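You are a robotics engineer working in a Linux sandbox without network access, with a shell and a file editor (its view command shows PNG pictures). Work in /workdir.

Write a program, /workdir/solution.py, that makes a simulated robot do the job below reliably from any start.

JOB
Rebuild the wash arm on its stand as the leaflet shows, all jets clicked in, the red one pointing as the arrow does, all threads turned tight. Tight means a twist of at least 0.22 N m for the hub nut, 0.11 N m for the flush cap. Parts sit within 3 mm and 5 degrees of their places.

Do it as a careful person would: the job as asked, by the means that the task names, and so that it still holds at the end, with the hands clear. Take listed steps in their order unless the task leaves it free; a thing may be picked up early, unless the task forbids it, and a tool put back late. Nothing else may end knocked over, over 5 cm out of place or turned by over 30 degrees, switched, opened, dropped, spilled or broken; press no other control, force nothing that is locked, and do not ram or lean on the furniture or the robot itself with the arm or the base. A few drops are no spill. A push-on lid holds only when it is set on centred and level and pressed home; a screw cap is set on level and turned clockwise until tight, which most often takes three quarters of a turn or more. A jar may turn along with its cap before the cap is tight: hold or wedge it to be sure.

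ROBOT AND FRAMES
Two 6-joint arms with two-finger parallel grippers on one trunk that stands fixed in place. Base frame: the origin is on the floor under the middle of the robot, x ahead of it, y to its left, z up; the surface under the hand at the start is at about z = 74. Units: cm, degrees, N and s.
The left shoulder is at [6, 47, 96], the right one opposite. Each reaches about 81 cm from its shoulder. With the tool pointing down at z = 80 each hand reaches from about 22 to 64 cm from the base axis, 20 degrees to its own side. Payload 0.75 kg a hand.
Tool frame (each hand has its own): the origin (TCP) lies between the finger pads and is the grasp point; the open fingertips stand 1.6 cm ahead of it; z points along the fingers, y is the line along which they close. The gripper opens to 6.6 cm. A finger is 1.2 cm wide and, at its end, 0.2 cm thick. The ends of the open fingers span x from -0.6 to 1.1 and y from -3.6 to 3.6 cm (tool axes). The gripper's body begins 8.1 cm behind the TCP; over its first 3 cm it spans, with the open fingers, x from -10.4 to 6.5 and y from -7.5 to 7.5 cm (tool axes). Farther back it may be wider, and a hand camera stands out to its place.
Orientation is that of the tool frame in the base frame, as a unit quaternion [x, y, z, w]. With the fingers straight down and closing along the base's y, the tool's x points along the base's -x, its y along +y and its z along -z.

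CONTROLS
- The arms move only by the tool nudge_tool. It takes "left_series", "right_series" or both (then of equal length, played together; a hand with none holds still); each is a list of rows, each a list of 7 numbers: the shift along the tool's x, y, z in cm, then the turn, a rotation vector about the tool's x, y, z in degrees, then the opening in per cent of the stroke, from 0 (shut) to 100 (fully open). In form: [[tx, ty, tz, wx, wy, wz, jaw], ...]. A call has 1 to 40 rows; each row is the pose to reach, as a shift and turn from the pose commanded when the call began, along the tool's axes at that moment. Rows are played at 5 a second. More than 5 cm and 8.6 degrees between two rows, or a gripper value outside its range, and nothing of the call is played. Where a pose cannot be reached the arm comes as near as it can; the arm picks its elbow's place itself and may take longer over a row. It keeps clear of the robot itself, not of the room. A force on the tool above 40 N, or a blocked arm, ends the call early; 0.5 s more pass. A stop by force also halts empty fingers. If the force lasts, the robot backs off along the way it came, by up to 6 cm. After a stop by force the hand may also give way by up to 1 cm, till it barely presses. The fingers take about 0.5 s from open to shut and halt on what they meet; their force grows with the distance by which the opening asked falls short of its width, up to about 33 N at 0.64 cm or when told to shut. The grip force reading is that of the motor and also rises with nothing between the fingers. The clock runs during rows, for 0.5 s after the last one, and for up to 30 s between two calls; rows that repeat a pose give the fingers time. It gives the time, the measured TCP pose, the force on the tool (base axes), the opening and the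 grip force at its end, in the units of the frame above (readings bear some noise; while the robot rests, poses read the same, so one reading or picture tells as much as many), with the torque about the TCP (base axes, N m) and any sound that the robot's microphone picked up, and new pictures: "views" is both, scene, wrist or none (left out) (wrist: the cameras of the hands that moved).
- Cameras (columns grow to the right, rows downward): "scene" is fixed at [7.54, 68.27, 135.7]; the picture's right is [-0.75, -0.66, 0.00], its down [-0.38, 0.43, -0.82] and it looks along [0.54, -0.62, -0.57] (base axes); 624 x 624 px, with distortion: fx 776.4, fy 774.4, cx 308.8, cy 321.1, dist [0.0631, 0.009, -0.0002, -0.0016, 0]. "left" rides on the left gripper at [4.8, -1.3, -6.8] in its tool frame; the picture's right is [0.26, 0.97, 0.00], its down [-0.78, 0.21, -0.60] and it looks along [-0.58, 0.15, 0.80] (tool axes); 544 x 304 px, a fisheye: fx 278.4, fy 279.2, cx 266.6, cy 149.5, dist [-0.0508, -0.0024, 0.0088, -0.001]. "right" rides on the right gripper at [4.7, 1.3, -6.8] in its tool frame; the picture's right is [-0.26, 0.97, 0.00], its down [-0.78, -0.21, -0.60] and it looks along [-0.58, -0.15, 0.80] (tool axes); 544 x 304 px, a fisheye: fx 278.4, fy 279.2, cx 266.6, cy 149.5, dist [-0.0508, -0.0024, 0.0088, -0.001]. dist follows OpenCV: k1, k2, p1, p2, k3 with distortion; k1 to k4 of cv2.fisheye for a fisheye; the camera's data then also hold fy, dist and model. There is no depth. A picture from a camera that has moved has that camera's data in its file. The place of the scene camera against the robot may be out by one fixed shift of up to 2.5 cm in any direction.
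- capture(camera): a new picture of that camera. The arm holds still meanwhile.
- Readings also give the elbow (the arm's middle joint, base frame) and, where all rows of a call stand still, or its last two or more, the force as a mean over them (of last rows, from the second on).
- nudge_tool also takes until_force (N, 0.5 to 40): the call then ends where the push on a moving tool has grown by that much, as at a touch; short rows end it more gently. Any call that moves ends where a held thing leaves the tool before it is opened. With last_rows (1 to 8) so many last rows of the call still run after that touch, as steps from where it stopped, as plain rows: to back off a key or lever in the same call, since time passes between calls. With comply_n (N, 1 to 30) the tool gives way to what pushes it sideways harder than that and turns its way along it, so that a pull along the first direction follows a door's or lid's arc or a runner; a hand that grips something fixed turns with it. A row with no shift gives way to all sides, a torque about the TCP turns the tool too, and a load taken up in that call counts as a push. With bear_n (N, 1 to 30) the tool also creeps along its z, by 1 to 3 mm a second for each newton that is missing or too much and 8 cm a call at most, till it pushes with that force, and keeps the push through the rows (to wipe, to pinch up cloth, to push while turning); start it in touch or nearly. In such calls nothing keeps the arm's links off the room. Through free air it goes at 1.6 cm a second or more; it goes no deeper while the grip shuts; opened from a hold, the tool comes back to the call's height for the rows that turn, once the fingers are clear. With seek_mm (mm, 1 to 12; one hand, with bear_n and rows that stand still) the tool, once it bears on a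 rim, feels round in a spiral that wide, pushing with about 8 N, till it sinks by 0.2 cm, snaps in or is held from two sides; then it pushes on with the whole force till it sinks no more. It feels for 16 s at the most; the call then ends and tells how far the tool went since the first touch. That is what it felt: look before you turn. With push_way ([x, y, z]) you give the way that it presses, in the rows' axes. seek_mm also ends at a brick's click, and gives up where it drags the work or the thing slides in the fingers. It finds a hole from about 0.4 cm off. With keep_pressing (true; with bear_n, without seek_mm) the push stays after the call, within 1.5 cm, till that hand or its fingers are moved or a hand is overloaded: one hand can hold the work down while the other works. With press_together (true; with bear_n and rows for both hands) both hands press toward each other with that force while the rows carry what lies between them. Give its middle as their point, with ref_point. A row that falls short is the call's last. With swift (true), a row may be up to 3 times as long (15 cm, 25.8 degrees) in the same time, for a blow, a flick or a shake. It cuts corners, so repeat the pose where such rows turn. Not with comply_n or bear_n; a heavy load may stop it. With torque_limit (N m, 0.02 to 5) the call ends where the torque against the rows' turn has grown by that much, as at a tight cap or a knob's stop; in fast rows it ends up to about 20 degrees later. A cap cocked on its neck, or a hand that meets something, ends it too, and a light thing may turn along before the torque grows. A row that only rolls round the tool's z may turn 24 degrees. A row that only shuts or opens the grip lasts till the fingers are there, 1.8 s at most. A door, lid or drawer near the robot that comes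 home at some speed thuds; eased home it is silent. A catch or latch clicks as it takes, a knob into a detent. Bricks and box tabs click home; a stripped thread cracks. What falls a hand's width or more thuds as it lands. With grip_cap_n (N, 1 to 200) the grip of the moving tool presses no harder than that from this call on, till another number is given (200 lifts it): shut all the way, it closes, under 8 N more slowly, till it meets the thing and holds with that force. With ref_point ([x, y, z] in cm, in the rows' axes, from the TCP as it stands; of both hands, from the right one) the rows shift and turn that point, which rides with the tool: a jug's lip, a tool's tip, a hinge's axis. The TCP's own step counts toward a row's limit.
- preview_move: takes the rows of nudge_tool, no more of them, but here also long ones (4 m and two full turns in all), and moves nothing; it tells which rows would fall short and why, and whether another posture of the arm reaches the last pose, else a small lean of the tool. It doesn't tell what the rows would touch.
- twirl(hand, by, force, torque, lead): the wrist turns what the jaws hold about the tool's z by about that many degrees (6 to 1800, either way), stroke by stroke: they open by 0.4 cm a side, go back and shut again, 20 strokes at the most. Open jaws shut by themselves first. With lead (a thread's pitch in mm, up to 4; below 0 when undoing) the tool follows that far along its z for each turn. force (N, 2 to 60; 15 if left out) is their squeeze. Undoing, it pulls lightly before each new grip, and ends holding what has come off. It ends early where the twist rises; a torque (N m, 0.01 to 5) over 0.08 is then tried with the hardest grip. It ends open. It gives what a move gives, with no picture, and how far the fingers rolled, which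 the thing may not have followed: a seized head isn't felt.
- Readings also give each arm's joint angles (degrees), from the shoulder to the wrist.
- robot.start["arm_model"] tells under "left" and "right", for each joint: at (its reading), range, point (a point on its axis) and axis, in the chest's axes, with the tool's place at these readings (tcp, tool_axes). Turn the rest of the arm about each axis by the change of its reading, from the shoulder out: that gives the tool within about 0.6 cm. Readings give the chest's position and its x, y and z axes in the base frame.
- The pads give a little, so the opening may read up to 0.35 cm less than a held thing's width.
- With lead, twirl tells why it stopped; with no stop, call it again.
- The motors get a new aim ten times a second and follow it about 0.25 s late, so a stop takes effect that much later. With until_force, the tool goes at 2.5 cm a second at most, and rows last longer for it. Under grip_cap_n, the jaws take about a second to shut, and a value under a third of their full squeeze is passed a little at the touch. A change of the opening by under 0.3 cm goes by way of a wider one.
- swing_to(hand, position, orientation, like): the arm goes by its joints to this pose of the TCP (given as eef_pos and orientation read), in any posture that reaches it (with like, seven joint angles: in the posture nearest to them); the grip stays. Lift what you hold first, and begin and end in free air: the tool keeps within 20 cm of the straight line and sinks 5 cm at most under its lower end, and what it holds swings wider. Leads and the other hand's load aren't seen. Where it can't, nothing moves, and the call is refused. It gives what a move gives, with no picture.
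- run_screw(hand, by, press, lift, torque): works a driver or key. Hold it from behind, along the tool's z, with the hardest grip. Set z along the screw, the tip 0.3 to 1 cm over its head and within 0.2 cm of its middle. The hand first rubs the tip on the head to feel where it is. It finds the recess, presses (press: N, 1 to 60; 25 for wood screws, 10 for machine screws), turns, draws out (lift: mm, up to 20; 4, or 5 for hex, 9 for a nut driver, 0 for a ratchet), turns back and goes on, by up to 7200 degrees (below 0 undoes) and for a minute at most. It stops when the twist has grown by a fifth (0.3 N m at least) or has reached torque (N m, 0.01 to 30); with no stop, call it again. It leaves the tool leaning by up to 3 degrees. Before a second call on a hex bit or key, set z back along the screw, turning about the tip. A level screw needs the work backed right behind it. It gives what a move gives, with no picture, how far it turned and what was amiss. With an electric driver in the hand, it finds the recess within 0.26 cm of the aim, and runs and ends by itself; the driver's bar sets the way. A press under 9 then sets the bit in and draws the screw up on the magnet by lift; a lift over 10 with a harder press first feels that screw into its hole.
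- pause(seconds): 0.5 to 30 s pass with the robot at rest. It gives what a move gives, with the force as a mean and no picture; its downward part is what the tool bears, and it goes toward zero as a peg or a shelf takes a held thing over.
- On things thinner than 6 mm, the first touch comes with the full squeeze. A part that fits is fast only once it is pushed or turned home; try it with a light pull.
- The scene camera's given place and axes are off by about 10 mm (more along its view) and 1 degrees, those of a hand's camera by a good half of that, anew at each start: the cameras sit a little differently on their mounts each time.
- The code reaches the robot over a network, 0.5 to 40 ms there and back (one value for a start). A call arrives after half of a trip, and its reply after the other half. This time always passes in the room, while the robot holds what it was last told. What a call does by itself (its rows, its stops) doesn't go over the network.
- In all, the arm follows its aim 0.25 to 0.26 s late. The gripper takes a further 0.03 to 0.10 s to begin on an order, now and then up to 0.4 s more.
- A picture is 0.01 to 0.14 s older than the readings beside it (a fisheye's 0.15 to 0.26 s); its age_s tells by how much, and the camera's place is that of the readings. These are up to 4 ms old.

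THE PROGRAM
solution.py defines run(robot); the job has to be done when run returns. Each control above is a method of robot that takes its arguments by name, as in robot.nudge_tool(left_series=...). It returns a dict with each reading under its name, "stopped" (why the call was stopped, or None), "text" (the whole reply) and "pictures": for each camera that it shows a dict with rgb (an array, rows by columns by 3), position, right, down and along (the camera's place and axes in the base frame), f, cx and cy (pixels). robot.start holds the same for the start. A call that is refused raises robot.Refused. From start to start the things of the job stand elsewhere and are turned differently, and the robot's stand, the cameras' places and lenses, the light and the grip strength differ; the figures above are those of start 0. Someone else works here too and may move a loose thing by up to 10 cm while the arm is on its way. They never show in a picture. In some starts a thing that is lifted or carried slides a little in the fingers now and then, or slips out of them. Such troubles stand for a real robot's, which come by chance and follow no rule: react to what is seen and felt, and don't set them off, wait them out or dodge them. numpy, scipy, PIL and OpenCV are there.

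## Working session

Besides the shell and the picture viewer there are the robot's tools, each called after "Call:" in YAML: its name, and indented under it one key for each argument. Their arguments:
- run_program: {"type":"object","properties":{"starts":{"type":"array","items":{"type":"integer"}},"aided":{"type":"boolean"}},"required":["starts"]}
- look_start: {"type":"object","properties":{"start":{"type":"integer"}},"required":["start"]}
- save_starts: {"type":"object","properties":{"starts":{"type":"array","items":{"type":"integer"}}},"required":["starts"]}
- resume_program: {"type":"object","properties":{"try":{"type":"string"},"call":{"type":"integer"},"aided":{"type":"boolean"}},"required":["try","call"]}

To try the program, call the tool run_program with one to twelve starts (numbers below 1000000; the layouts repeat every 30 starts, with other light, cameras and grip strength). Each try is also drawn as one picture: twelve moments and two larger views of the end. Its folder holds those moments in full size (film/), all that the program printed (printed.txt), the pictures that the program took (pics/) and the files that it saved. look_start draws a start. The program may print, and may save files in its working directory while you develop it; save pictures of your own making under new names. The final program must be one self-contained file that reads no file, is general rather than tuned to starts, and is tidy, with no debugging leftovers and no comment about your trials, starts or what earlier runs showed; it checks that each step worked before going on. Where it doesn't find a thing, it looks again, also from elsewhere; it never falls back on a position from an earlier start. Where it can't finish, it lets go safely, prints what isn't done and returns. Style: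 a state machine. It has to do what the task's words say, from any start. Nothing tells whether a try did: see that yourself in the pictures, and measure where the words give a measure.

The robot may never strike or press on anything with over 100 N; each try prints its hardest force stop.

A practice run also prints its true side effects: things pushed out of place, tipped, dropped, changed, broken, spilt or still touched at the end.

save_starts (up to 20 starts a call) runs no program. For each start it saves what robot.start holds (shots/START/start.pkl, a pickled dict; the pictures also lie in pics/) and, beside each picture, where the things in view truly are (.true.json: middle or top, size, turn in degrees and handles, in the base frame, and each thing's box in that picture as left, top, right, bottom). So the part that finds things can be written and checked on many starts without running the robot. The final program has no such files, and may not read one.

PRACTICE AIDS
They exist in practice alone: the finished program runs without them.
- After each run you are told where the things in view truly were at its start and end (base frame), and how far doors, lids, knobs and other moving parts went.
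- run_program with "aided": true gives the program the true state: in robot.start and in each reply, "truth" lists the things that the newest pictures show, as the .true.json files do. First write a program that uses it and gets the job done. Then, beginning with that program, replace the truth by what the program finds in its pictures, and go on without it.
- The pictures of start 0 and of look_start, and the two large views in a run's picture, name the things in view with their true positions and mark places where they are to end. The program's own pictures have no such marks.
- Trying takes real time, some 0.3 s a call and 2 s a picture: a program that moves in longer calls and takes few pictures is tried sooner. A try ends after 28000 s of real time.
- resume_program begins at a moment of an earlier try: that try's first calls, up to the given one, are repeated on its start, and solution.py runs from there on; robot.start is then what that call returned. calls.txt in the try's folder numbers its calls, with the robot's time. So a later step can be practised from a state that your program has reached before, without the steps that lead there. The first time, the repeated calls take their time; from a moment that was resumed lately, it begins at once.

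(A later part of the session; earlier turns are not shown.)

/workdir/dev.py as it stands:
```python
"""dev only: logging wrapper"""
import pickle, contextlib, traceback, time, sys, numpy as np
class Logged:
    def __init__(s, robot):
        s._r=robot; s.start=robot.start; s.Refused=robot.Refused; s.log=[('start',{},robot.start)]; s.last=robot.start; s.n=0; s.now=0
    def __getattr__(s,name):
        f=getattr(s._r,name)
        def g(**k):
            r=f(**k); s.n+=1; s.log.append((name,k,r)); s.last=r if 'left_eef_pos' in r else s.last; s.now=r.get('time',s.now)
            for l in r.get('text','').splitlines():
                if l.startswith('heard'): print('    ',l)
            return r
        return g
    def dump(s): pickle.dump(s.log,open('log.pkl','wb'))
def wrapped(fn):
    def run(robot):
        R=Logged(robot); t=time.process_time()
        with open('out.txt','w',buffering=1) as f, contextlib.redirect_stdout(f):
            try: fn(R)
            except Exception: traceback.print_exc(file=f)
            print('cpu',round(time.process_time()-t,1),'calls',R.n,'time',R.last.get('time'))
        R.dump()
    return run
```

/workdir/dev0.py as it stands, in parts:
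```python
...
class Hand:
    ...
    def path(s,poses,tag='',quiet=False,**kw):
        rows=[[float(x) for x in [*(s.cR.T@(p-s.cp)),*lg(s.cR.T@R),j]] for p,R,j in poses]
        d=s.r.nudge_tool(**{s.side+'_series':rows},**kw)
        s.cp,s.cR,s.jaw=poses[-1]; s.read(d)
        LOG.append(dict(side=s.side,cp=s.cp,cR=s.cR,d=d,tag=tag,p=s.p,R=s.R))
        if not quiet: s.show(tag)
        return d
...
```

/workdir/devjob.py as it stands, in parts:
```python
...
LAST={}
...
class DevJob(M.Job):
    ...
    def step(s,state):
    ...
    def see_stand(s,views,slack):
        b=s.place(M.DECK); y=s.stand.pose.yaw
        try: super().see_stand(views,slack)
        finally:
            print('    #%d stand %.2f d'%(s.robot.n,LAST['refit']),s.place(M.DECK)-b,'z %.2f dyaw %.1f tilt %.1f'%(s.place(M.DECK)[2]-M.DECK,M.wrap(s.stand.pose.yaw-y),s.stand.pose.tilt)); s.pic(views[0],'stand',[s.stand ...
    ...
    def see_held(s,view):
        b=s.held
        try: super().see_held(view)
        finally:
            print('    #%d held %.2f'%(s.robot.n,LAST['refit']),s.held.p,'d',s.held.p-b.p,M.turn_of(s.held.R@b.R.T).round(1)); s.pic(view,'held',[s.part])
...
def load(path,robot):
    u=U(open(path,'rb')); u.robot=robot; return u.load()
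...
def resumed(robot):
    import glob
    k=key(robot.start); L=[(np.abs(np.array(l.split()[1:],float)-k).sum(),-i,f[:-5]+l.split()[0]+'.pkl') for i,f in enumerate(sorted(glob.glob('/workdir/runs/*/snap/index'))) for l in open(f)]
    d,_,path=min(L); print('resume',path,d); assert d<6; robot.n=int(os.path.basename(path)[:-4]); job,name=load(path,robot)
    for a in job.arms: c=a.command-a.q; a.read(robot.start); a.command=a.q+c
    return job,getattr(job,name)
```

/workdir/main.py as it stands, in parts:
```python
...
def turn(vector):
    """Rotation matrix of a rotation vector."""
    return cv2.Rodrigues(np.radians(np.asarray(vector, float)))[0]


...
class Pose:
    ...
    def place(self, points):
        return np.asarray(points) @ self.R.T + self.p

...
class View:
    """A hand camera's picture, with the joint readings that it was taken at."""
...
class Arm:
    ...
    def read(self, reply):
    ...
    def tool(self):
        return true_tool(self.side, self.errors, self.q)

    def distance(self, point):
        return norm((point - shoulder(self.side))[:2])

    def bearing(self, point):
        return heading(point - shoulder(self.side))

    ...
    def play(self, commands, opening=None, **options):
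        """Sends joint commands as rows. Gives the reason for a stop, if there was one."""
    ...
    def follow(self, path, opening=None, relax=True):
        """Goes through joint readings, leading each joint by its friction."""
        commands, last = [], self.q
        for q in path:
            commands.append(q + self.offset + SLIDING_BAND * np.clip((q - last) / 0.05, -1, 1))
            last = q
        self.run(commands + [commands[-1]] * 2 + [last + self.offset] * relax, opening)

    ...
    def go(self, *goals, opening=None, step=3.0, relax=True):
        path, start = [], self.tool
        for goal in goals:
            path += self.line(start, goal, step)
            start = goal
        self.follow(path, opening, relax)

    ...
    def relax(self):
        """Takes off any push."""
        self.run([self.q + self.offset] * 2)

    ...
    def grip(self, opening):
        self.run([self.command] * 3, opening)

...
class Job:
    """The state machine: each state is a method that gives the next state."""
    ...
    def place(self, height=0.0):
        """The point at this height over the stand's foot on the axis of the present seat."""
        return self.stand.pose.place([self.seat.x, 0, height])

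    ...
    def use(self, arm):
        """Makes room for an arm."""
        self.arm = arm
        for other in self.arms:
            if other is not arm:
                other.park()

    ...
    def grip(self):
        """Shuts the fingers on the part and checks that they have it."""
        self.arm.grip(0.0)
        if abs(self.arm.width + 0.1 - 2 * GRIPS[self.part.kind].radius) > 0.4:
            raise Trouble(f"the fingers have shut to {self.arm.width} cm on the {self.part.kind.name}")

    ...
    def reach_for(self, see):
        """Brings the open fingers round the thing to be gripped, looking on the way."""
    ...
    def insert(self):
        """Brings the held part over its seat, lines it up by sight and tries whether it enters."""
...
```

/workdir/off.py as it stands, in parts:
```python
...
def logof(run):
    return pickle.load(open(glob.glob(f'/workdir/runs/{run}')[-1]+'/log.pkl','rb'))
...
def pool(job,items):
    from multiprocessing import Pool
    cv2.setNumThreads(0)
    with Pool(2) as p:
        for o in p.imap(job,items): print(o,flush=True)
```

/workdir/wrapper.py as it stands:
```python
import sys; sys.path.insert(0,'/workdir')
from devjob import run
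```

View /workdir/v/a.png

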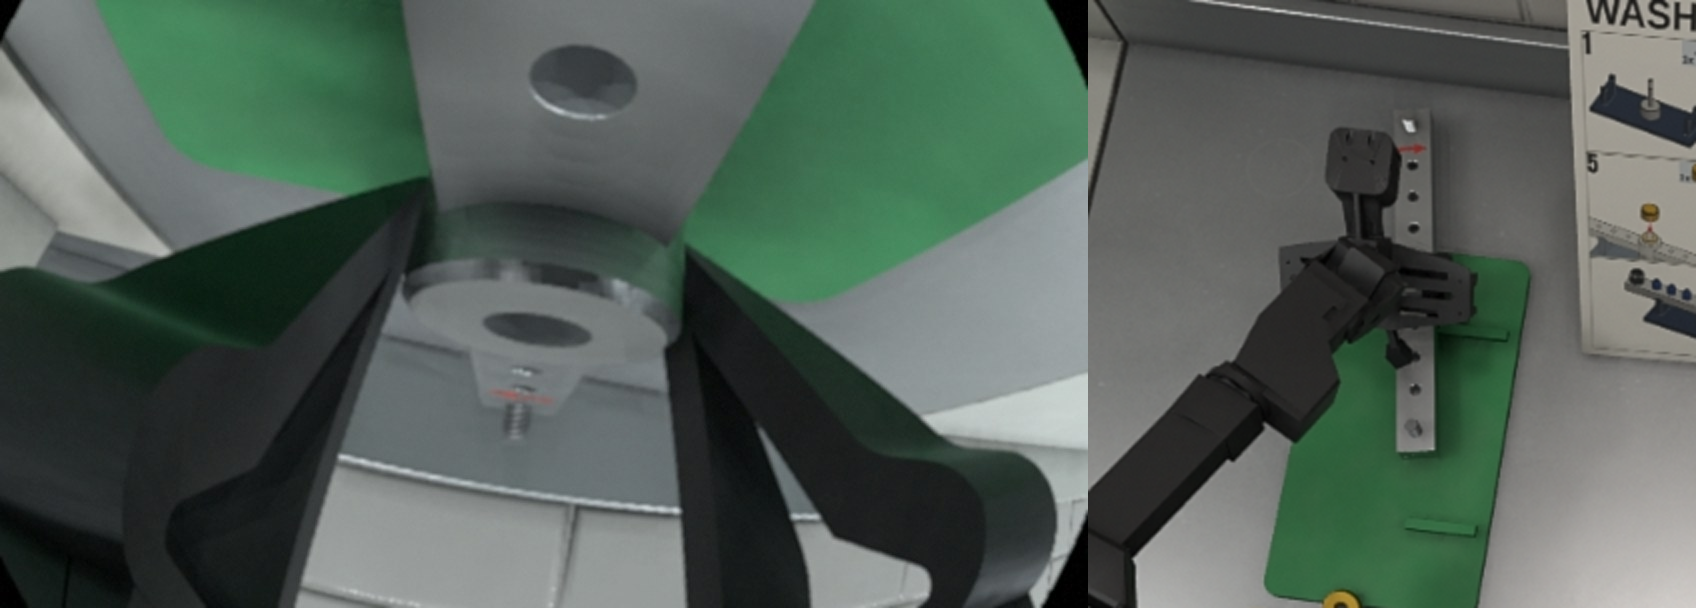

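```bash
cd /workdir; cat > exp1.py <<'E'
import sys; sys.path.insert(0,'/workdir')
from devjob import *
import devjob
@wrapped
def run(robot):
    job,state=resumed(robot)
    while state.__name__!='pick': state=job.step(state)
    arm=job.grasp.arm; job.use(arm); job.reach_for(job.see_part)
    def show(tag,r=None): print(tag,(r or '')[:20],'q',arm.q[[1,2,4]],'c-q',(arm.command-arm.q)[[1,2,4]],'F',np.array(robot.last['left_wrist_force']),'r %.1f z %.2f'%(arm.distance(arm.tool.p),arm.tool.p[2]))
    job.grip(); t0=arm.tool; inward=-M.turn(M.Z*arm.bearing(t0.p))[:,0]; show('grip')
    # elbow lift, shoulder still
    q=arm.q.copy(); d=np.array([0,0,-8,0,8,0.]); arm.follow([q+d*k for k in(.33,.66,1)]); show('elbow up')
    for k in(2,2.5,3):
        r=arm.play([arm.q+M.REST_OFFSET+np.array([0,-k,-.4,0,0,0])]*2); show('air %.1f'%k,r)
    arm.relax(); t1=arm.tool
    for step,d in((1,2),(2,2),(4,3)):
        try: arm.go(t1+inward*d,step=step,relax=False); show('air in %.1f %.1f'%(step,d))
        except M.Trouble as e: show('STOP')
        arm.relax(); t1=arm.tool
    arm.go(t0+M.Z*2); show('back'); arm.go(t0); show('down')
    for step,d in((1,2),(2,3),(1,4)):
        try: arm.go(t0+inward*.7,t0+inward*d+M.Z*1.3,step=step,relax=False); show('ramp %.1f %.1f'%(step,d))
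        except M.Trouble as e: show('STOP')
        arm.go(t0); show('back')
E
cp exp1.py solution.py; python3 - <<'E'
import json,glob,numpy as np
o=[]
for i in range(30):
    T={}
    for f in glob.glob(f'/workdir/shots/{i}/pics/*.true.json'):
        j=json.load(open(f)); j=j if isinstance(j,list) else j.get('things',j)
        for t in j: T[t['name']]=t
    w=T.get('wash arm'); c=np.array(w.get('centre') or w.get('middle'))
    o.append('%d:r%.0f'%(i,np.hypot(c[0]-6,c[1]-47)))
print(' '.join(o))
E
```

```text
0:r56 1:r44 2:r59 3:r65 4:r60 5:r61 6:r54 7:r66 8:r64 9:r38 10:r51 11:r35 12:r69 13:r68 14:r56 15:r42 16:r40 17:r50 18:r46 19:r54 20:r36 21:r45 22:r66 23:r59 24:r52 25:r53 26:r57 27:r57 28:r53 29:r50
```

Call:
resume_program:
  try: "026_start72"
  call: 146

```text
start 72: the program ran to its end; ended at 305 s after 29 calls; force stops 2, the hardest at 40 N; side effects: wa arm is still touched; picture: runs/029_start72/film.png
truly, at the start (base frame, cm): service stand middle [41.7, 0.5, 78.7], turned 1.0 degrees; bearing bush middle [29.7, 13.7, 75.5], turned -148.0 degrees; wash arm middle [71.9, 26.4, 76.5], turned 10.0 degrees; thrust washer middle [42.5, 27.7, 75.0], turned -94.0 degrees; hub nut middle [39.8, 34.1, 75.0], turned 176.0 degrees; flush cap middle [64.4, -37.1, 75.3], turned 84.0 degrees; flush cap middle [61.9, -20.5, 75.1], turned 102.0 degrees; spray jet middle [43.5, -26.3, 75.4], turned -25.0 degrees; spray jet middle [48.4, -21.7, 75.4], turned -177.0 degrees; spray jet middle [38.7, -32.0, 75.4], turned 40.0 degrees; spray jet middle [50.6, -25.2, 75.4], turned 178.0 degrees; spray jet middle [47.6, -49.1, 75.4], turned 102.0 degrees; drive jet middle [38.2, -42.8, 75.4], turned -14.0 degrees; jet board middle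 [52.0, -36.0, 74.9], turned -90.0 degrees; arm board middle [59.5, 25.9, 74.7], turned -90.0 degrees; wash arm leaflet middle [78.5, -9.3, 87.3], turned -88.0 degrees
truly, at the end (base frame, cm): service stand middle [32.8, -6.8, 78.7], turned -3.0 degrees; bearing bush middle [32.9, -6.8, 78.9], turned -151.0 degrees; wash arm middle [72.4, 26.5, 76.9], turned 15.0 degrees; thrust washer middle [42.6, 27.7, 75.0], turned -94.0 degrees; hub nut middle [39.8, 34.1, 75.0], turned 176.0 degrees; flush cap middle [64.4, -37.1, 75.3], turned 84.0 degrees; flush cap middle [61.9, -20.5, 75.1], turned 102.0 degrees; spray jet middle [43.5, -26.3, 75.4], turned -25.0 degrees; spray jet middle [48.4, -21.7, 75.4], turned -177.0 degrees; spray jet middle [38.7, -32.0, 75.4], turned 40.0 degrees; spray jet middle [50.6, -25.2, 75.4], turned 178.0 degrees; spray jet middle [47.6, -49.1, 75.4], turned 102.0 degrees; drive jet middle [38.2, -42.8, 75.4], turned -14.0 degrees; arm board middle [59.5, 25.8, 74.7], turned -90.0 degrees; jet board middle [52.0, -36.0, 74.9], turned -90.0 degrees; wash arm leaflet middle [78.5, -9.3, 87.3], turned -88.0 degrees
```

```bash
cd /workdir && cut -c1-200 runs/029_start72/out.txt | grep -v "^    play" | tail -n +9
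```

```text
    grip 0.00 -> 4.29 [71.34 26.22 77.29] 
grip  q [64.16 45.47 38.22] c-q [-0.09 -0.43 -0.07] F [ 4.1 -2.2  2.4] r 68.6 z 77.29
elbow up  q [64.13 37.45 46.59] c-q [-0.91 -0.   -0.65] F [-7.8  3.  -1.1] r 69.5 z 81.41
air 2.0  q [64.15 36.7  47.53] c-q [-2.93  0.34 -1.34] F [ -3.1   1.4 -10.1] r 69.5 z 81.72
air 2.5  q [63.93 37.06 47.33] c-q [-3.18 -0.76 -0.2 ] F [ 12.2  -5.7 -12.2] r 69.5 z 81.73
air 3.0  q [63.94 36.41 48.1 ] c-q [-3.91  0.25 -1.17] F [ 10.   -3.6 -13.6] r 69.5 z 82.04
STOP  q [64.05 42.02 46.46] c-q [0. 0. 0.] F [-16.1   7.1   1.1] r 67.7 z 78.41
STOP  q [61.86 48.75 42.54] c-q [0. 0. 0.] F [-18.7   9.6   1.5] r 66.5 z 77.22
air in 4.0 3.0  q [55.14 62.69 35.52] c-q [-2.37  0.97 -0.3 ] F [ 19.5  -8.8 -11.5] r 63.9 z 77.24
back  q [61.96 45.74 39.87] c-q [-0.86  0.   -0.19] F [-7.   3.1 -2.8] r 68.6 z 79.43
down  q [64.03 45.27 38.02] c-q [-0.81  0.17 -0.07] F [-15.7   6.6  -1.6] r 68.8 z 77.65
ramp 1.0 2.0  q [58.42 56.25 33.85] c-q [-2.95  0.81 -0.15] F [ 26.5 -12.2 -14.1] r 66.6 z 77.74
back  q [64.75 43.9  38.88] c-q [-1.54  1.55 -0.93] F [-9.5  4.1 -1.5] r 68.9 z 77.57
ramp 2.0 3.0  q [55.57 61.22 31.44] c-q [-2.38  0.5   0.09] F [ 20.7  -8.7 -11.8] r 65.7 z 78.26
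back  q [64.48 44.49 38.41] c-q [-1.26  0.96 -0.46] F [-2.   0.8 -3.1] r 68.9 z 77.58
ramp 1.0 4.0  q [53.5  65.31 29.64] c-q [-2.41  0.69 -0.09] F [ 19.   -8.1 -12.7] r 64.7 z 78.28
back  q [64.49 44.23 38.77] c-q [-1.27  1.21 -0.82] F [-12.1   5.8  -2.3] r 68.9 z 77.65
cpu 0.8 calls 175 time 305.0
```

```bash
cd /workdir && cp wrapper.py solution.py; sed -n 128,175p runs/026_start61/out.txt | cut -c1-170; echo ...; sed -n 632,700p runs/026_start61/out.txt | cut -c1-150
```

```text
    grip 4.04 -> 4.04 [34.83 -2.27 82.85] 
[264 t=428.1] check thrust washer 0.0 l 01:42:31
    #267 stand 0.63 d [ 0.05 -0.   -0.02] z 74.07 dyaw -0.0 tilt 0.1
    #267 on seat thrust washer 0 0.68 [ 0.03 -0.01  0.04] tilt 1.0 yaw -0.0
[267 t=431.4] choose thrust washer 0.0 l 01:42:35
[267 t=431.4] look_again hub nut 0.0 l 01:42:35
    inspect 2
    stand [34.35 -2.33 78.56] tilt 0 yaw 151 0.59
    hub nut [71.23 39.73 75.41] tilt 16 yaw 9 0.82
[273 t=444.4] choose hub nut 0.0 l 01:42:46
[273 t=444.4] plan_fitting hub nut 0.0 l 01:42:46
[273 t=444.4] plan_clearing hub nut 0.0 l 01:42:46
    plan left hub nut [71.23 39.73 75.41] tilt 16 lean -50 cost 22.5 open 4.9 q [-14.  58.  62.  47.  35. -92.] put_down 2 cpu 1.7
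[273 t=444.4] pick hub nut 0.0 l 01:42:48
    #276 part 0.53/0.62 d [ 0.01 -0.   -0.  ] tilt 15.8
    land n2 miss [0.11 0.05 0.09]
    #281 part 0.58/0.74 d [-0.11 -0.07  0.07] tilt 16.2
    sink miss [ 0.16 -0.1   0.09]
    grip 0.00 -> 3.30 [70.63 39.65 76.52] 
    #286 held 0.61 [1.1  0.01 1.67] d [-0.03  0.01 -0.03] [-1.  -2.2  1.1]
[286 t=463.0] put_down hub nut 0.0 l 01:43:09
    #289 held 0.52 [1.11 0.   1.67] d [ 0.01 -0.   -0.  ] [-0.1  0.1  0.1]
    play {} out of reach q6 35 Tz -0.31 w 3.30 [ 24.82 -16.18  77.99]
hub nut, put_down: the left arm was stopped: out of reach
[290 t=471.4] recover hub nut 0.0 l 01:43:23
[292 t=476.7] put_down hub nut 0.0 l 01:43:29
    #295 held 0.53 [ 1.12 -0.01  1.65] d [ 0.01 -0.01 -0.02] [ 0.  -0.  -0.1]
    play {} out of reach q6 36 Tz -0.06 w 3.30 [ 25.59 -16.51  76.52]
hub nut, put_down: the left arm was stopped: out of reach
[297 t=482.4] recover hub nut 0.0 l 01:43:37
[299 t=488.0] put_down hub nut 0.0 l 01:43:44
    #302 held 0.51 [ 1.11 -0.    1.67] d [-0.01  0.01  0.02] [-0. -0.  0.]
    land n2 miss [ 0.48  0.3  -1.16]
    sink miss [ 0.31  0.57 -1.69]
    grip 4.24 -> 4.18 [ 24.86 -16.87  77.99] 
[308 t=500.9] choose hub nut 0.0 l 01:43:59
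[308 t=500.9] look_again hub nut 0.0 l 01:43:59
    inspect 2
    stand [34.35 -2.33 78.56] tilt 0 yaw 151 0.59
    hub nut [ 25.11 -16.25  74.78] tilt 1 yaw -7 0.82
[315 t=517.1] choose hub nut 0.0 r 01:44:15
[315 t=517.1] plan_fitting hub nut 0.0 r 01:44:15
    plan right hub nut [ 25.11 -16.25  74.78] tilt 1 lean 0 cost 2.0 open 4.9 q [ 59.  27. 116.  -1.  37. -33.] insert  cpu 0.6
[315 t=517.1] pick hub nut 0.0 r 01:44:15
    #318 part 0.67/0.79 d [-0.01 -0.01  0.02] tilt 0.5
    land n3 miss [-0.07 -0.05 -0.05]
    #324 part 0.60/0.76 d [0.01 0.   0.  ] tilt 0.7
    sink miss [-0.06 -0.02 -0.11]
...
    sink miss [ 0.01  0.1  -0.16]
[990 t=1703.3] click drive jet 10.5 r 02:05:27
    press 5 [25.26  2.78 82.15] False
    press 8 [25.29  2.79 82.02] False
    press 11 [25.3   2.79 82.  ] False
     heard: snap
    press 14 [25.3   2.78 81.88] True
    press 4 [25.29  2.82 81.88] True
    grip 2.34 -> 2.42 [25.21  2.68 81.58] snap
[996 t=1710.2] check drive jet 10.5 r 02:05:37
    #999 stand 0.52 d [-0.06 -0.   -0.03] z 73.94 dyaw 0.3 tilt 0.4
    #999 on seat drive jet 10.5 0.77 [-0.05  0.03 -0.03] tilt 0.2 yaw -0.5
[999 t=1713.3] choose drive jet 10.5 r 02:05:41
[999 t=1713.3] review drive jet 10.5 r 02:05:41
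    inspect 3
    #1008 stand 0.42 d [-0.15  0.08  0.02] z 74.02 dyaw -0.1 tilt 0.4
    #1008 on seat flush cap -14.32 0.82 [-0.32 -0.03 -0.03] tilt 0.5 yaw -0.0
flush cap, review: the flush cap no longer sits
[1008 t=1726.9] recover flush cap -14.3 r 02:05:50
    grip 6.60 -> 6.60 [ 41.88 -12.08  87.54] snap
[1011 t=1732.0] choose flush cap -14.3 r 02:05:53
[1011 t=1732.0] look_again flush cap -14.3 r 02:05:53
    inspect 2
    #1017 on seat flush cap -14.32 0.83 [-0.29 -0.02 -0.03] tilt 0.3 yaw -0.1
    stand [34.06 -2.24 78.49] tilt 0 yaw 150 0.59
    flush cap [46.75 -9.46 81.07] tilt 0 yaw 150 0.83
[1017 t=1743.3] choose flush cap -14.3 r 02:06:00
[1017 t=1743.3] plan_fitting flush cap -14.3 r 02:06:00
    plan right flush cap [46.75 -9.46 81.07] tilt 0 lean 0 cost 1.8 open 4.3 q [42. 50. 56. -0. 74. 72.] insert  cpu 0.5
[1017 t=1743.3] pick flush cap -14.3 r 02:06:01
    #1020 part 0.69/0.73 d [ 0.02 -0.02  0.02] tilt 0.3
    land n2 miss [ 0.01 -0.08 -0.16]
    #1025 part 0.61/0.69 d [-0.03  0.01  0.05] tilt 0.3
    sink miss [ 0.07 -0.02 -0.09]
    grip 0.00 -> 2.59 [46.99 -9.62 82.33] 
[1027 t=1759.2] screw flush cap -14.3 r 02:06:11
    play {'torque_limit': 0.12} stopped in row 3 (right hand): the torque grew by the amount asked; the commanded pose is now the measured one q6 81 T
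    step q6 80.8 Tz 0.22 w 2.48
    step q6 81.5 Tz 0.29 w 2.48
    grip 3.62 -> 3.58 [46.91 -9.52 82.53] 
[1034 t=1766.2] check flush cap -14.3 r 02:06:20
    #1037 stand 0.50 d [ 0.22 -0.22 -0.04] z 73.98 dyaw 0.0 tilt 0.0
    #1037 on seat flush cap -14.32 0.67 [0.02 0.02 0.07] tilt 1.3 yaw -0.1
[1037 t=1769.5] choose flush cap -14.3 r 02:06:23
[1037 t=1769.5] review flush cap -14.3 r 02:06:23
    inspect 3
    #1046 stand 0.48 d [ 0.03  0.05 -0.04] z 73.96 dyaw -0.2 tilt 0.3
    #1046 on seat spray jet -10.5 0.73 [-0.   -0.01 -0.04] tilt 0.2 yaw -0.0
    #1046 stand 0.48 d [ 0.    0.   -0.02] z 73.93 dyaw 0.0 tilt 0.5
    #1046 on seat spray jet -7.5 0.70 [-0.    0.03 -0.03] tilt 0.6 yaw -0.0
    #1046 stand 0.48 d [0.   0.   0.01] z 73.92 dyaw -0.0 tilt 0.4
    #1046 on seat spray jet -4.5 0.65 [0.   0.01 0.08] tilt 0.5 yaw -0.1
    #1046 stand 0.45 d [0.02 0.   0.  ] z 73.95 dyaw 0.0 tilt 0.7
    #1046 on seat flush cap -14.32 0.80 [0.   0.03 0.04] tilt 0.4 yaw -0.3
    inspect 3
    #1055 stand 0.51 d [-0.06 -0.01  0.32] z 74.02 dyaw 0.1 tilt 0.6
    #1055 on seat flush cap 14.32 0.75 [-0.01 -0.01  0.01] tilt 0.5 yaw -1.6
    #1055 stand 0.53 d [-0. -0.  0.] z 73.92 dyaw -0.0 tilt 0.5
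    #1055 on seat spray jet 4.5 0.71 [-0.01  0.01 -0.03] tilt 0.7 yaw 0.5
    #1055 stand 0.53 d [-0. -0.  0.] z 73.95 dyaw 0.0 tilt 0.5
    #1055 on seat spray jet 7.5 0.70 [-0.01  0.   -0.05] tilt 0.6 yaw 0.0
    #1055 stand 0.53 d [ 0. -0. -0.] z 73.98 dyaw 0.0 tilt 0.6
    #1055 on seat drive jet 10.5 0.77 [-0.01 -0.02 -0.11] tilt 0.7 yaw 0.0
[1055 t=1800.8] finish flush cap -14.3 r 02:06:50
cpu 122.6 calls 1056 time 1810.5
```

```bash
cd /workdir && python3 - <<'E'
import pickle
L=pickle.load(open('runs/026_start61/log.pkl','rb'))
for i in (290,297): print(L[i][2]['text'][:700]); print()
E
sed -n 492,575p runs/026_start88/out.txt | cut -c1-130
```

```text
time: 471.4
left_eef_pos: [24.66, -16.25, 78.19]
left_orientation: [0.666, 0.681, -0.222, 0.208]
left_wrist_force: [-1.9, 8.8, 7.3]
left_wrist_torque: [0.25, 0.27, -0.31]
left_gripper_width: 3.3
left_gripper_force: 23.9
left_joint angles: [69.9, 56.0, 0.0, 60.6, 23.4, 32.2, -35.3]
left_elbow: [15.56, 20.36, 107.91]
left hand out of reach, approached as far as the arm can: row 3 (row 3: the arm would meet the robot's body; short by 0.3 cm and 0.0 degrees)
right_eef_pos: [27.06, -49.88, 97.42]
right_orientation: [-0.039, 0.999, 0.011, -0.003]
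right_wrist_force: [0.5, 1.4, -0.1]
right_wrist_torque: [0.03, 0.01, 0.01]
right_gripper_width: 6.57
right_gripper_force: 0.1
right_joint angles: [-8.8, 

time: 482.4
left_eef_pos: [25.44, -16.59, 76.73]
left_orientation: [0.663, 0.683, -0.224, 0.21]
left_wrist_force: [1.7, -1.8, 2.3]
left_wrist_torque: [0.15, 0.2, -0.06]
left_gripper_width: 3.3
left_gripper_force: 24.4
left_joint angles: [69.3, 58.7, 0.0, 58.1, 24.3, 31.8, -36.3]
left_elbow: [16.43, 20.08, 106.41]
left hand out of reach, approached as far as the arm can: row 1 (row 1: the arm would meet the robot's body; short by 2.1 cm and 1.0 degrees)
right_eef_pos: [27.06, -49.88, 97.42]
right_orientation: [-0.039, 0.999, 0.011, -0.003]
right_wrist_force: [-0.1, 0.9, 0.6]
right_wrist_torque: [0.02, 0.01, 0.03]
right_gripper_width: 6.57
right_gripper_force: 0.0
right_joint angles: [-8.8, -2

    #719 held 0.57 [0.8  0.07 2.59] d [0.07 0.04 0.01] [-0.6  1.6  0.1]
    #719 stand 0.46 d [ 0.01  0.06 -0.19] z 73.78 dyaw 0.5 tilt 0.4
    land n4 miss [-0.01 -0.11 -0.1 ]
    #725 held 0.56 [0.8  0.08 2.5 ] d [ 0.    0.01 -0.09] [-0.3 -0.3 -0. ]
    #725 stand 0.47 d [ 0.02  0.04 -0.07] z 73.71 dyaw -0.3 tilt 0.5
    land n4 miss [-0.06  0.01 -0.13]
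    #731 held 0.54 [0.77 0.07 2.41] d [-0.03 -0.01 -0.08] [ 0.1 -0.6 -0. ]
    #731 stand 0.45 d [-0.03 -0.03  0.28] z 74.00 dyaw -0.1 tilt 0.3
    land n2 miss [-0.01 -0.02  0.07]
    #735 held 0.56 [0.81 0.09 2.39] d [ 0.03  0.02 -0.03] [-0.2  0.3  0.1]
    #735 stand 0.48 d [ 0.01  0.02 -0.32] z 73.67 dyaw -0.0 tilt 0.6
    sink miss [-0.06 -0.28 -1.2 ]
    land n4 miss [-0.06 -0.05 -0.25]
    #743 held 0.57 [0.89 0.08 2.33] d [ 0.08 -0.01 -0.06] [ 0.1  2.5 -0.1]
    #743 stand 0.44 d [ 0.02 -0.04  0.19] z 73.87 dyaw -0.3 tilt 0.4
    land n4 miss [ 0.05 -0.01 -0.1 ]
    #749 held 0.56 [0.89 0.07 2.36] d [ 0.   -0.    0.02] [ 0.1  0.3 -0. ]
    #749 stand 0.42 d [-0.02 -0.01  0.09] z 73.96 dyaw -0.1 tilt 0.3
    sink miss [-0.   -0.21 -0.87]
    land n4 miss [-0.02  0.03  0.03]
    #757 held 0.56 [0.91 0.06 2.33] d [ 0.02 -0.01 -0.03] [ 0.2  1.  -0.1]
    #757 stand 0.41 d [-0.19 -0.01  0.1 ] z 74.06 dyaw -0.0 tilt 0.1
    land n4 miss [0.06 0.13 0.18]
    #763 held 0.56 [0.91 0.06 2.33] d [0.   0.   0.01] [-0.1  0.3  0. ]
    #763 stand 0.42 d [ 0.21  0.09 -0.04] z 74.02 dyaw 0.2 tilt 0.3
    land n4 miss [0.08 0.   0.01]
    #769 held 0.56 [0.92 0.05 2.34] d [ 0.01 -0.02  0.  ] [ 0.3  0.4 -0.1]
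    #769 stand 0.43 d [-0.02  0.03  0.15] z 74.17 dyaw 0.2 tilt 0.1
    land n2 miss [ 0.   -0.02 -0.01]
    #773 held 0.61 [0.93 0.06 2.33] d [ 0.01  0.01 -0.  ] [-0.1  0.1  0.1]
    #773 stand 0.47 d [-0.21 -0.1  -0.14] z 74.04 dyaw -0.2 tilt 0.1
    sink miss [-0.22 -0.23 -0.85]
    land n4 miss [ 0.01  0.07 -0.01]
    #781 held 0.52 [0.92 0.06 2.33] d [-0.01  0.01 -0.  ] [-0.2 -0.5  0. ]
    #781 stand 0.40 d [0.01 0.   0.02] z 74.06 dyaw -0.2 tilt 0.0
    land n4 miss [0.11 0.09 0.22]
    #787 held 0.54 [0.93 0.08 2.32] d [ 0.01  0.01 -0.01] [-0.1  0.2  0.1]
    #787 stand 0.44 d [ 0.02  0.   -0.06] z 74.00 dyaw -0.0 tilt 0.2
    land n1 miss [-0.02 -0.02 -0.01]
    #790 held 0.54 [0.92 0.05 2.34] d [-0.01 -0.02  0.02] [ 0.4  0.1 -0.2]
    #790 stand 0.44 d [0.19 0.11 0.08] z 74.07 dyaw 0.3 tilt 0.2
    land n4 miss [-0.08 -0.   -0.2 ]
    #796 held 0.58 [0.91 0.04 2.37] d [-0.   -0.01  0.03] [ 0.1  0.5 -0.1]
    #796 stand 0.45 d [-0.21 -0.07 -0.02] z 74.05 dyaw -0.1 tilt 0.0
    sink miss [-0.26 -0.13 -0.8 ]
    land n4 miss [-0.01  0.   -0.03]
    #804 held 0.55 [0.91 0.03 2.38] d [-0.01 -0.01  0.01] [ 0.2  0.2 -0.1]
    #804 stand 0.45 d [ 0.02 -0.05 -0.01] z 74.04 dyaw -0.2 tilt 0.0
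    sink miss [ 0.09 -0.03 -0.61]
spray jet, insert: the spray jet doesn't go on
[806 t=1300.1] recover spray jet -4.5 r 02:00:38
[808 t=1303.8] put_down spray jet -4.5 r 02:00:41
    #811 held 0.65 [0.94 0.05 2.34] d [ 0.03  0.02 -0.04] [ 0.2 -0.5  0.2]
    land n2 miss [-0.09  0.01 -0.07]
    sink miss [-0.06  0.1  -0.47]
    grip 2.54 -> 2.58 [25.64 -8.69 76.66] 
[817 t=1318.1] choose spray jet -4.5 r 02:00:52
[817 t=1318.1] plan_fitting spray jet -4.5 r 02:00:52
    plan right spray jet [25.   -9.   75.37] tilt 0 lean 0 cost 0.0 open 3.2 q [ 64.  33. 102.  -0.  45. -46.] insert  cpu 2.6
[817 t=1318.1] pick spray jet -4.5 r 02:00:55
    #820 part 0.71/0.67 d [0.33 0.1  0.05] tilt 0.2
    land n2 miss [-0.11  0.05 -0.06]
    #825 part 0.72/0.62 d [-0.06 -0.03  0.04] tilt 0.6
    sink miss [0.04 0.27 0.14]
    grip 0.00 -> 1.44 [25.11 -8.84 76.65] 
    #830 held 0.61 [0.24 0.01 2.53] d [ 0.14  0.01 -0.04] [ 0.1  0.9 -0.1]
[830 t=1338.3] insert spray jet -4.5 r 02:01:09
    #833 held 0.64 [0.26 0.02 2.46] d [ 0.02  0.01 -0.07] [ 0.1 -0.8 -0. ]
    #833 stand 0.62 d [ 0.02  0.01 -0.05] z 73.99 dyaw 0.0 tilt 0.4
    land n4 miss [0.05 0.08 0.24]
    #840 held 0.56 [ 0.27 -0.01  2.53] d [ 0.01 -0.02  0.06] [-0.   1.3  0. ]
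    #840 stand 0.48 d [-0.02  0.01 -0.07] z 73.92 dyaw -0.2 tilt 0.4
    land n3 miss [ 0.05 -0.01  0.02]
    #845 held 0.57 [ 0.2  -0.01  2.5 ] d [-0.07 -0.   -0.02] [ 0.2 -2.  -0. ]
    #845 stand 0.51 d [-0.    0.03  0.02] z 73.94 dyaw -0.1 tilt 0.5
    land n3 miss [-0.01 -0.04 -0.09]
    #850 held 0.58 [ 0.21 -0.03  2.51] d [ 0.01 -0.02  0.01] [0.3 0.2 0. ]
    #850 stand 0.55 d [-0.01 -0.02  0.01] z 73.95 dyaw 0.0 tilt 0.3
    sink miss [-0.06 -0.22 -0.8 ]
    land n4 miss [-0.07  0.1  -0.05]
    #858 held 0.57 [ 0.21 -0.03  2.51] d [ 0.   -0.01  0.  ] [0.1 0.1 0. ]
    #858 stand 0.51 d [0.04 0.12 0.02] z 73.97 dyaw 1.1 tilt 0.2
    land n4 miss [-0.04  0.09 -0.04]
    #864 held 0.57 [ 0.2  -0.04  2.52] d [-0.01 -0.01  0.01] [ 0.2 -0.   0. ]
```

```bash
cd /workdir && cat sh.py; sed -n 575,590p runs/026_start88/out.txt | cut -c1-130; sed -n 478,491p runs/026_start88/out.txt | cut -c1-150; python3 - <<'E'
import cv2,numpy as np
ims=[cv2.imread(f'/workdir/runs/026_start88/dbg/{n:04d}_stand.jpg')[:,150:950] for n in (735,773,850,864)]
cv2.imwrite('/workdir/v/a.png',np.vstack([np.hstack(ims[:2]),np.hstack(ims[2:])]))
E
```

```text
import sys,glob,cv2
from tools import grid,save
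run=sys.argv[1]; d=glob.glob(f'runs/{run}')[-1]; ims=[]
for n in sys.argv[2:]:
    f=sorted(glob.glob(f'{d}/dbg/{int(n):04d}_*'))[-1]; im=cv2.imread(f)[...,::-1].copy()
    if len(sys.argv)>4: im=im[40:560,200:900].copy()
    cv2.putText(im,n,(5,25),0,.8,(255,255,0),2); ims.append(im)
save('a',grid(ims,2 if len(ims)>2 else 1))
    #864 held 0.57 [ 0.2  -0.04  2.52] d [-0.01 -0.01  0.01] [ 0.2 -0.   0. ]
    #864 stand 0.53 d [-0.05 -0.17  0.03] z 74.00 dyaw -0.9 tilt 0.1
    land n2 miss [ 0.05 -0.    0.01]
    #868 held 0.56 [ 0.2  -0.04  2.53] d [-0.01  0.    0.01] [-0.   0.1  0. ]
    #868 stand 0.53 d [ 0.01  0.02 -0.06] z 73.94 dyaw -0.1 tilt 0.4
    land n4 miss [-0.04 -0.01 -0.09]
    #874 held 0.57 [ 0.23 -0.04  2.61] d [0.03 0.01 0.08] [-0.5  2.3  0. ]
    #874 stand 0.48 d [-0.   -0.07 -0.01] z 73.92 dyaw 0.2 tilt 0.2
    sink miss [-0.03 -0.05 -0.04]
[875 t=1399.7] click spray jet -4.5 r 02:02:24
     heard: snap
    press 5 [33.53  3.4  81.86] True
    press 4 [33.53  3.41 81.86] True
    grip 2.34 -> 2.39 [33.53  3.32 81.62] snap
[878 t=1403.3] check spray jet -4.5 r 02:02:31
    #881 stand 0.65 d [ 0.1  -0.18  0.06] z 73.99 dyaw 0.2 tilt 0.2
[691 t=1142.9] insert spray jet -4.5 r 01:57:37
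    #694 held 0.66 [0.74 0.04 2.64] d [ 0.01  0.02 -0.05] [ 0.1 -0.4  0.1]
    #694 stand 0.57 d [-0.03  0.11 -0.02] z 73.98 dyaw -0.7 tilt 0.4
    land n3 miss [-0.02 -0.02  0.08]
    #700 held 0.57 [0.75 0.06 2.6 ] d [ 0.01  0.02 -0.05] [-0.3 -0.6  0.1]
    #700 stand 0.40 d [ 0.18 -0.02  0.04] z 74.02 dyaw 0.6 tilt 0.4
    land n3 miss [-0.01 -0.03  0.05]
    #705 held 0.58 [0.74 0.05 2.58] d [-0.02 -0.02 -0.02] [ 0.5 -0.7 -0. ]
    #705 stand 0.50 d [-0.03 -0.04 -0.  ] z 74.02 dyaw 0.1 tilt 0.2
    land n4 miss [ 0.  -0.1 -0.1]
    #711 held 0.59 [0.73 0.03 2.58] d [-0.   -0.01  0.01] [ 0.2  0.1 -0. ]
    #711 stand 0.48 d [-0.02  0.04 -0.04] z 73.98 dyaw 0.1 tilt 0.4
    sink miss [-0.07 -0.14 -0.91]
    land n4 miss [-0.    0.03  0.01]
```

View /workdir/v/a.png

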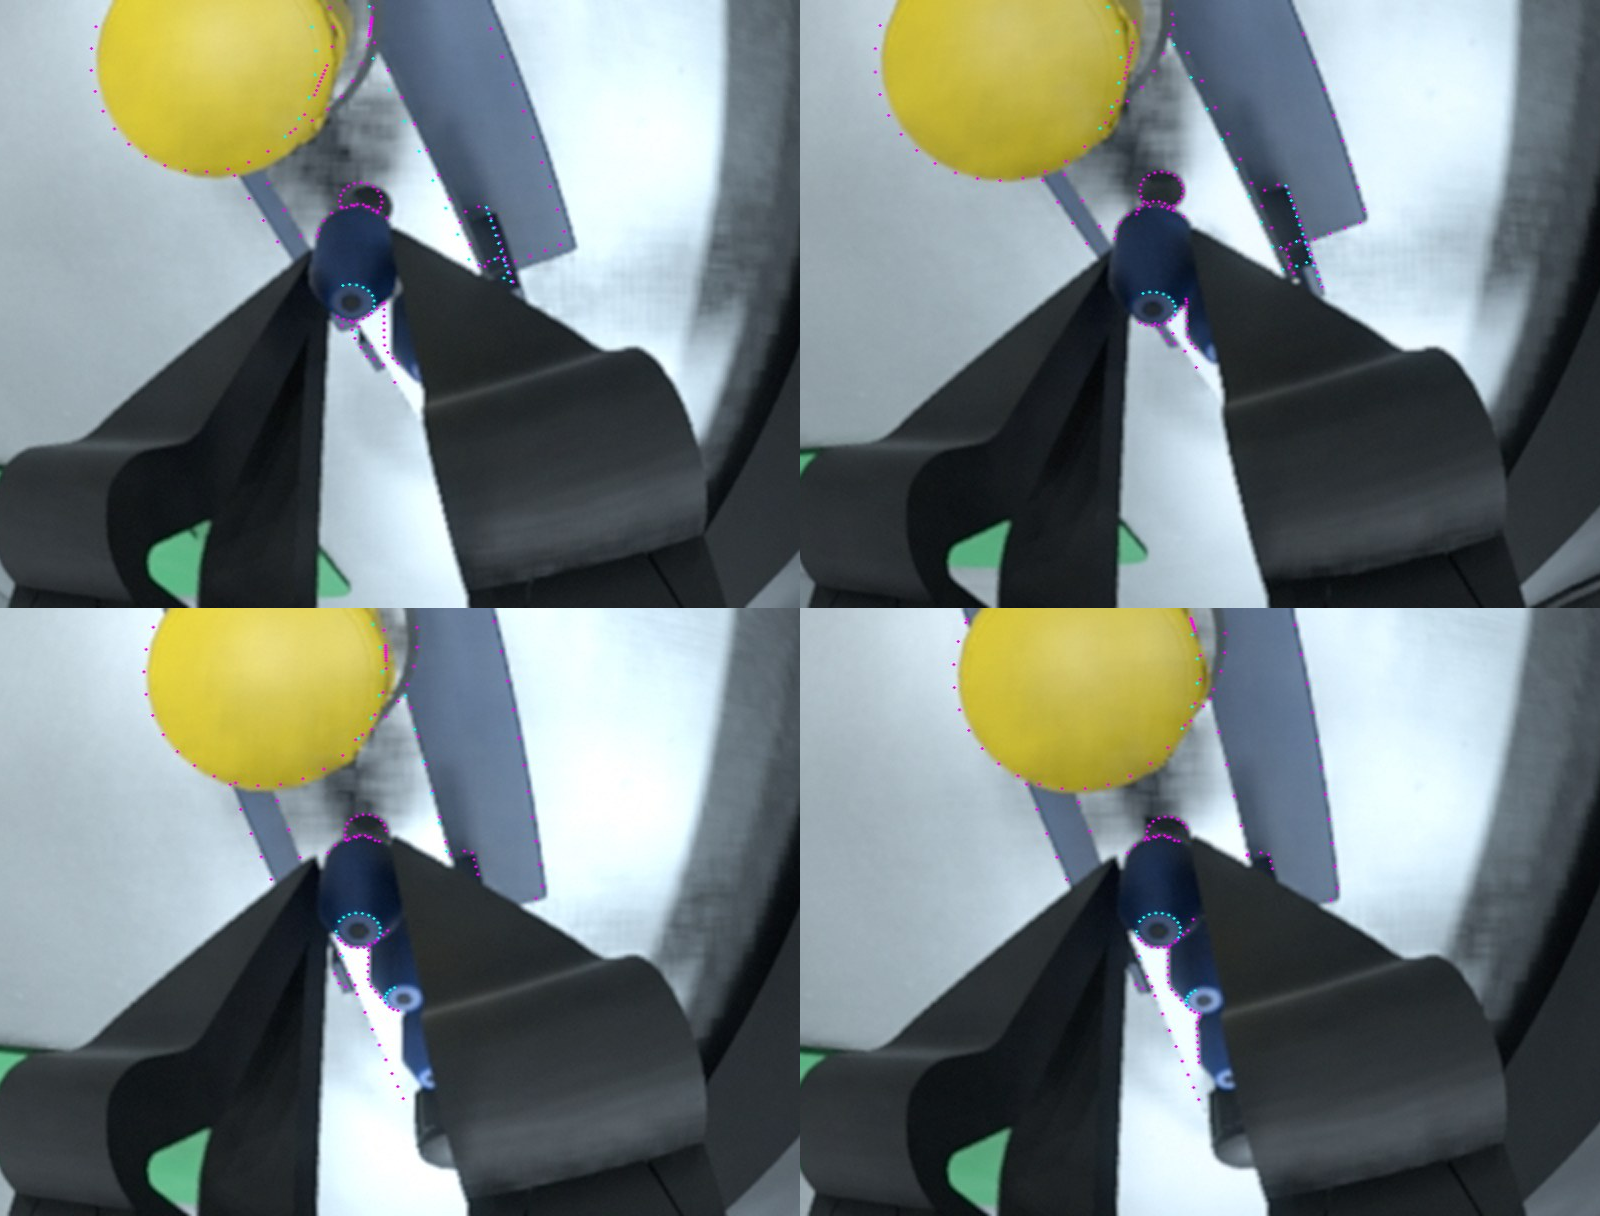

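```bash
cd /workdir && cat ed.py replay.py; cat > t24.py <<'E'
# accuracy of the seat's place in logged sights vs. where the part then entered
import sys,re,glob,pickle,numpy as np, main as M, devjob as DJ, io, contextlib
from off import logof, pool
np.set_printoptions(precision=2,suppress=True,linewidth=200)
def spans(run):
    S=[(int(m[1]),m[2]) for m in re.finditer(r'^\[(\d+) t=\S+\] (\w+)',open(f'runs/{run}/out.txt').read(),re.M)]
    return [(run,a[0],b[0],b[1]) for a,b in zip(S,S[1:]) if a[1]=='insert']
LOG={}
def job(x):
    run,a,b,nxt=x
    if run not in LOG: LOG.clear(); LOG[run]=logof(run)
    L=LOG[run]; first=min(int(l.split()[0]) for l in open(f'runs/{run}/snap/index'))
    J,name=DJ.load(f'runs/{run}/snap/{a}.pkl',None); arm=J.arm; P=[]; sc=[]
    if len(sys.argv)>1 and J.seat.kind.name not in sys.argv[1]: return ''
    for n,k,r in L[a-first+1:b-first+1]:
        if n=='capture':
            v=M.View(arm,r['pictures'][arm.side])
            try: M.Job.see_held(J,v); M.Job.see_stand(J,[v],0.15 if P else 0.6)
            except M.Trouble as e: print(e)
            P.append(J.place(J.seat.entry)); sc.append(DJ.LAST['refit'])
        else: arm.read(r)
    P=np.array(P); at=arm.tool.place(J.held.p); ref=at if nxt!='recover' else np.median(P,0)
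    d=(P-ref)@arm.tool.R*[1,1,0]+np.outer(P[:,2]-74-J.seat.entry,M.Z)
    return '%s %d %s %.1f n%d %s first'%(run[-2:],a,J.seat.kind.name,J.seat.x,len(P),nxt)+f' {d[0]} mean {d[1:].mean(0)} sd {d[1:].std(0)} score %.2f'%min(sc)
pool(job,[s for r in ('026_start61','026_start88') for s in spans(r)])
E
export OMP_NUM_THREADS=1 OPENBLAS_NUM_THREADS=1; time python3 t24.py
```

```text
def sub(f,a,b):
    f='/workdir/'+(f if '.' in f else [g for g in __import__('glob').glob('src/*.py',root_dir='/workdir') if g.startswith('src/'+f)][0])
    s=open(f).read(); assert s.count(a)==1,(f,s.count(a),a); open(f,'w').write(s.replace(a,b))
def between(f,a,b,new):
    """replace from a up to (not including) b"""
    f='/workdir/'+(f if '.' in f else [g for g in __import__('glob').glob('src/*.py',root_dir='/workdir') if g.startswith('src/'+f)][0])
    s=open(f).read(); assert s.count(a)==1,(f,s.count(a),a); i=s.index(a); j=s.index(b,i+1) if b else len(s); open(f,'w').write(s[:i]+new+s[j:])
"""dev only: rerun a logged try offline from a snapshot"""
import devjob as D, main as M, pickle, glob, os, numpy as np
class Done(BaseException): pass
class Replay:
    class Refused(Exception): pass
    def __init__(s,run,n):
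        s.dir=glob.glob(f'/workdir/runs/{run}')[-1]; s.log=pickle.load(open(s.dir+'/log.pkl','rb')); s.base=min(int(f[:-4]) for f in os.listdir(s.dir+'/snap') if f!='index'); s.n=n; s.now=0; s.end=s.base+len(s.log)-1; s.start=s.last=s.log[0][2]
    def __getattr__(s,name):
        def g(**k):
            if s.n>=s.end: raise Done()
            s.n+=1; a,b,r=s.log[s.n-s.base]
            if a!=name: print('DIVERGED',s.n,a,name); raise Done()
            s.now=r.get('time',s.now); return r
        return g
def snaps(run): return sorted(int(f[:-4]) for f in os.listdir(glob.glob(f'/workdir/runs/{run}')[-1]+'/snap') if f!='index')
def job_at(run,n):
    R=Replay(run,n); job,name=D.load(f'{R.dir}/snap/{n}.pkl',R); job.PICS=False; return job,name
def replay(run,n,end=None):
    job,name=job_at(run,n); state=getattr(job,name); os.chdir('/tmp')
    if end: job.robot.end=end
    try:
        while state: state=job.step(state)
    except Done: pass
    return job
61 153 bearing bush 0.0 n3 lower first [-0.03 -0.05  0.07] mean [-0.04 -0.05  0.11] sd [0.   0.01 0.  ] score 0.68
61 190 wash arm 0.0 n4 lower first [-0.14 -0.12  0.08] mean [-0.16 -0.1   0.02] sd [0.05 0.01 0.03] score 0.51
61 232 thrust washer 0.0 n5 lower first [-0.    0.02  0.09] mean [-0.02  0.03  0.08] sd [0.02 0.02 0.01] score 0.58
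61 329 hub nut 0.0 n2 screw first [-0.18 -0.02  0.1 ] mean [-0.15 -0.03  0.11] sd [0. 0. 0.] score 0.60
61 426 flush cap -14.3 n2 screw first [-0.02 -0.01  0.04] mean [-0.04 -0.02  0.06] sd [0. 0. 0.] score 0.61
61 527 flush cap 14.3 n3 screw first [-0.04 -0.01  0.13] mean [-0.07  0.02  0.04] sd [0.   0.02 0.05] score 0.54
61 580 spray jet -10.5 n5 click first [-0.25 -0.05  0.09] mean [-0.23 -0.04  0.1 ] sd [0.01 0.01 0.01] score 0.61
61 626 spray jet -7.5 n12 click first [-0.12  0.16  0.12] mean [-0.07  0.13  0.07] sd [0.01 0.01 0.01] score 0.47
61 717 spray jet -4.5 n2 click first [-0.06  0.02  0.04] mean [-0.09  0.02 -0.03] sd [0. 0. 0.] score 0.49
61 789 spray jet 4.5 n2 click first [0.   0.02 0.01] mean [-0.02 -0.    0.01] sd [0. 0. 0.] score 0.43
61 874 spray jet 7.5 n14 click first [-0.19  0.05  0.03] mean [-0.15  0.07 -0.03] sd [0.02 0.03 0.05] score 0.37
61 979 drive jet 10.5 n2 click first [-0.2   0.04 -0.04] mean [-0.17  0.03 -0.04] sd [0. 0. 0.] score 0.51
88 170 bearing bush 0.0 n2 lower first [-0.2  -0.03 -0.11] mean [-0.18 -0.04  0.05] sd [0. 0. 0.] score 0.56
88 199 wash arm 0.0 n3 lower first [-0.09 -0.04  0.06] mean [-0.06 -0.06  0.03] sd [0.   0.04 0.01] score 0.54
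88 240 thrust washer 0.0 n3 lower first [-0.01 -0.05  0.08] mean [-0.02 -0.07  0.07] sd [0.01 0.01 0.  ] score 0.56
88 275 hub nut 0.0 n2 screw first [-0.12  0.04  0.07] mean [-0.09  0.01  0.07] sd [0. 0. 0.] score 0.68
88 355 flush cap -14.3 n2 screw first [-0.    0.02 -0.08] mean [-0.01  0.05 -0.11] sd [0. 0. 0.] score 0.51
88 402 flush cap 14.3 n2 screw first [0.01 0.03 0.05] mean [-0.01  0.03  0.03] sd [0. 0. 0.] score 0.72
88 601 spray jet -10.5 n3 click first [-0.19  0.01  0.04] mean [-0.21  0.06 -0.06] sd [0.01 0.   0.01] score 0.53
88 636 spray jet -7.5 n5 click first [-0.19  0.09  0.05] mean [-0.24  0.01  0.03] sd [0.01 0.01 0.02] score 0.49
88 691 spray jet -4.5 n19 recover first [ 0.01  0.14 -0.02] mean [-0.01  0.05 -0.03] sd [0.05 0.09 0.13] score 0.40
88 830 spray jet -4.5 n8 click first [-0.05  0.   -0.01] mean [-0.07  0.02 -0.05] sd [0.06 0.03 0.03] score 0.48
88 894 spray jet 4.5 n2 click first [-0.12 -0.02  0.13] mean [-0.15  0.02  0.03] sd [0. 0. 0.] score 0.54
88 951 spray jet 7.5 n6 click first [-0.43 -0.03 -0.07] mean [-0.36 -0.03 -0.04] sd [0.02 0.01 0.03] score 0.44
real	0m12.102s
user	0m22.991s
sys	0m0.407s
```

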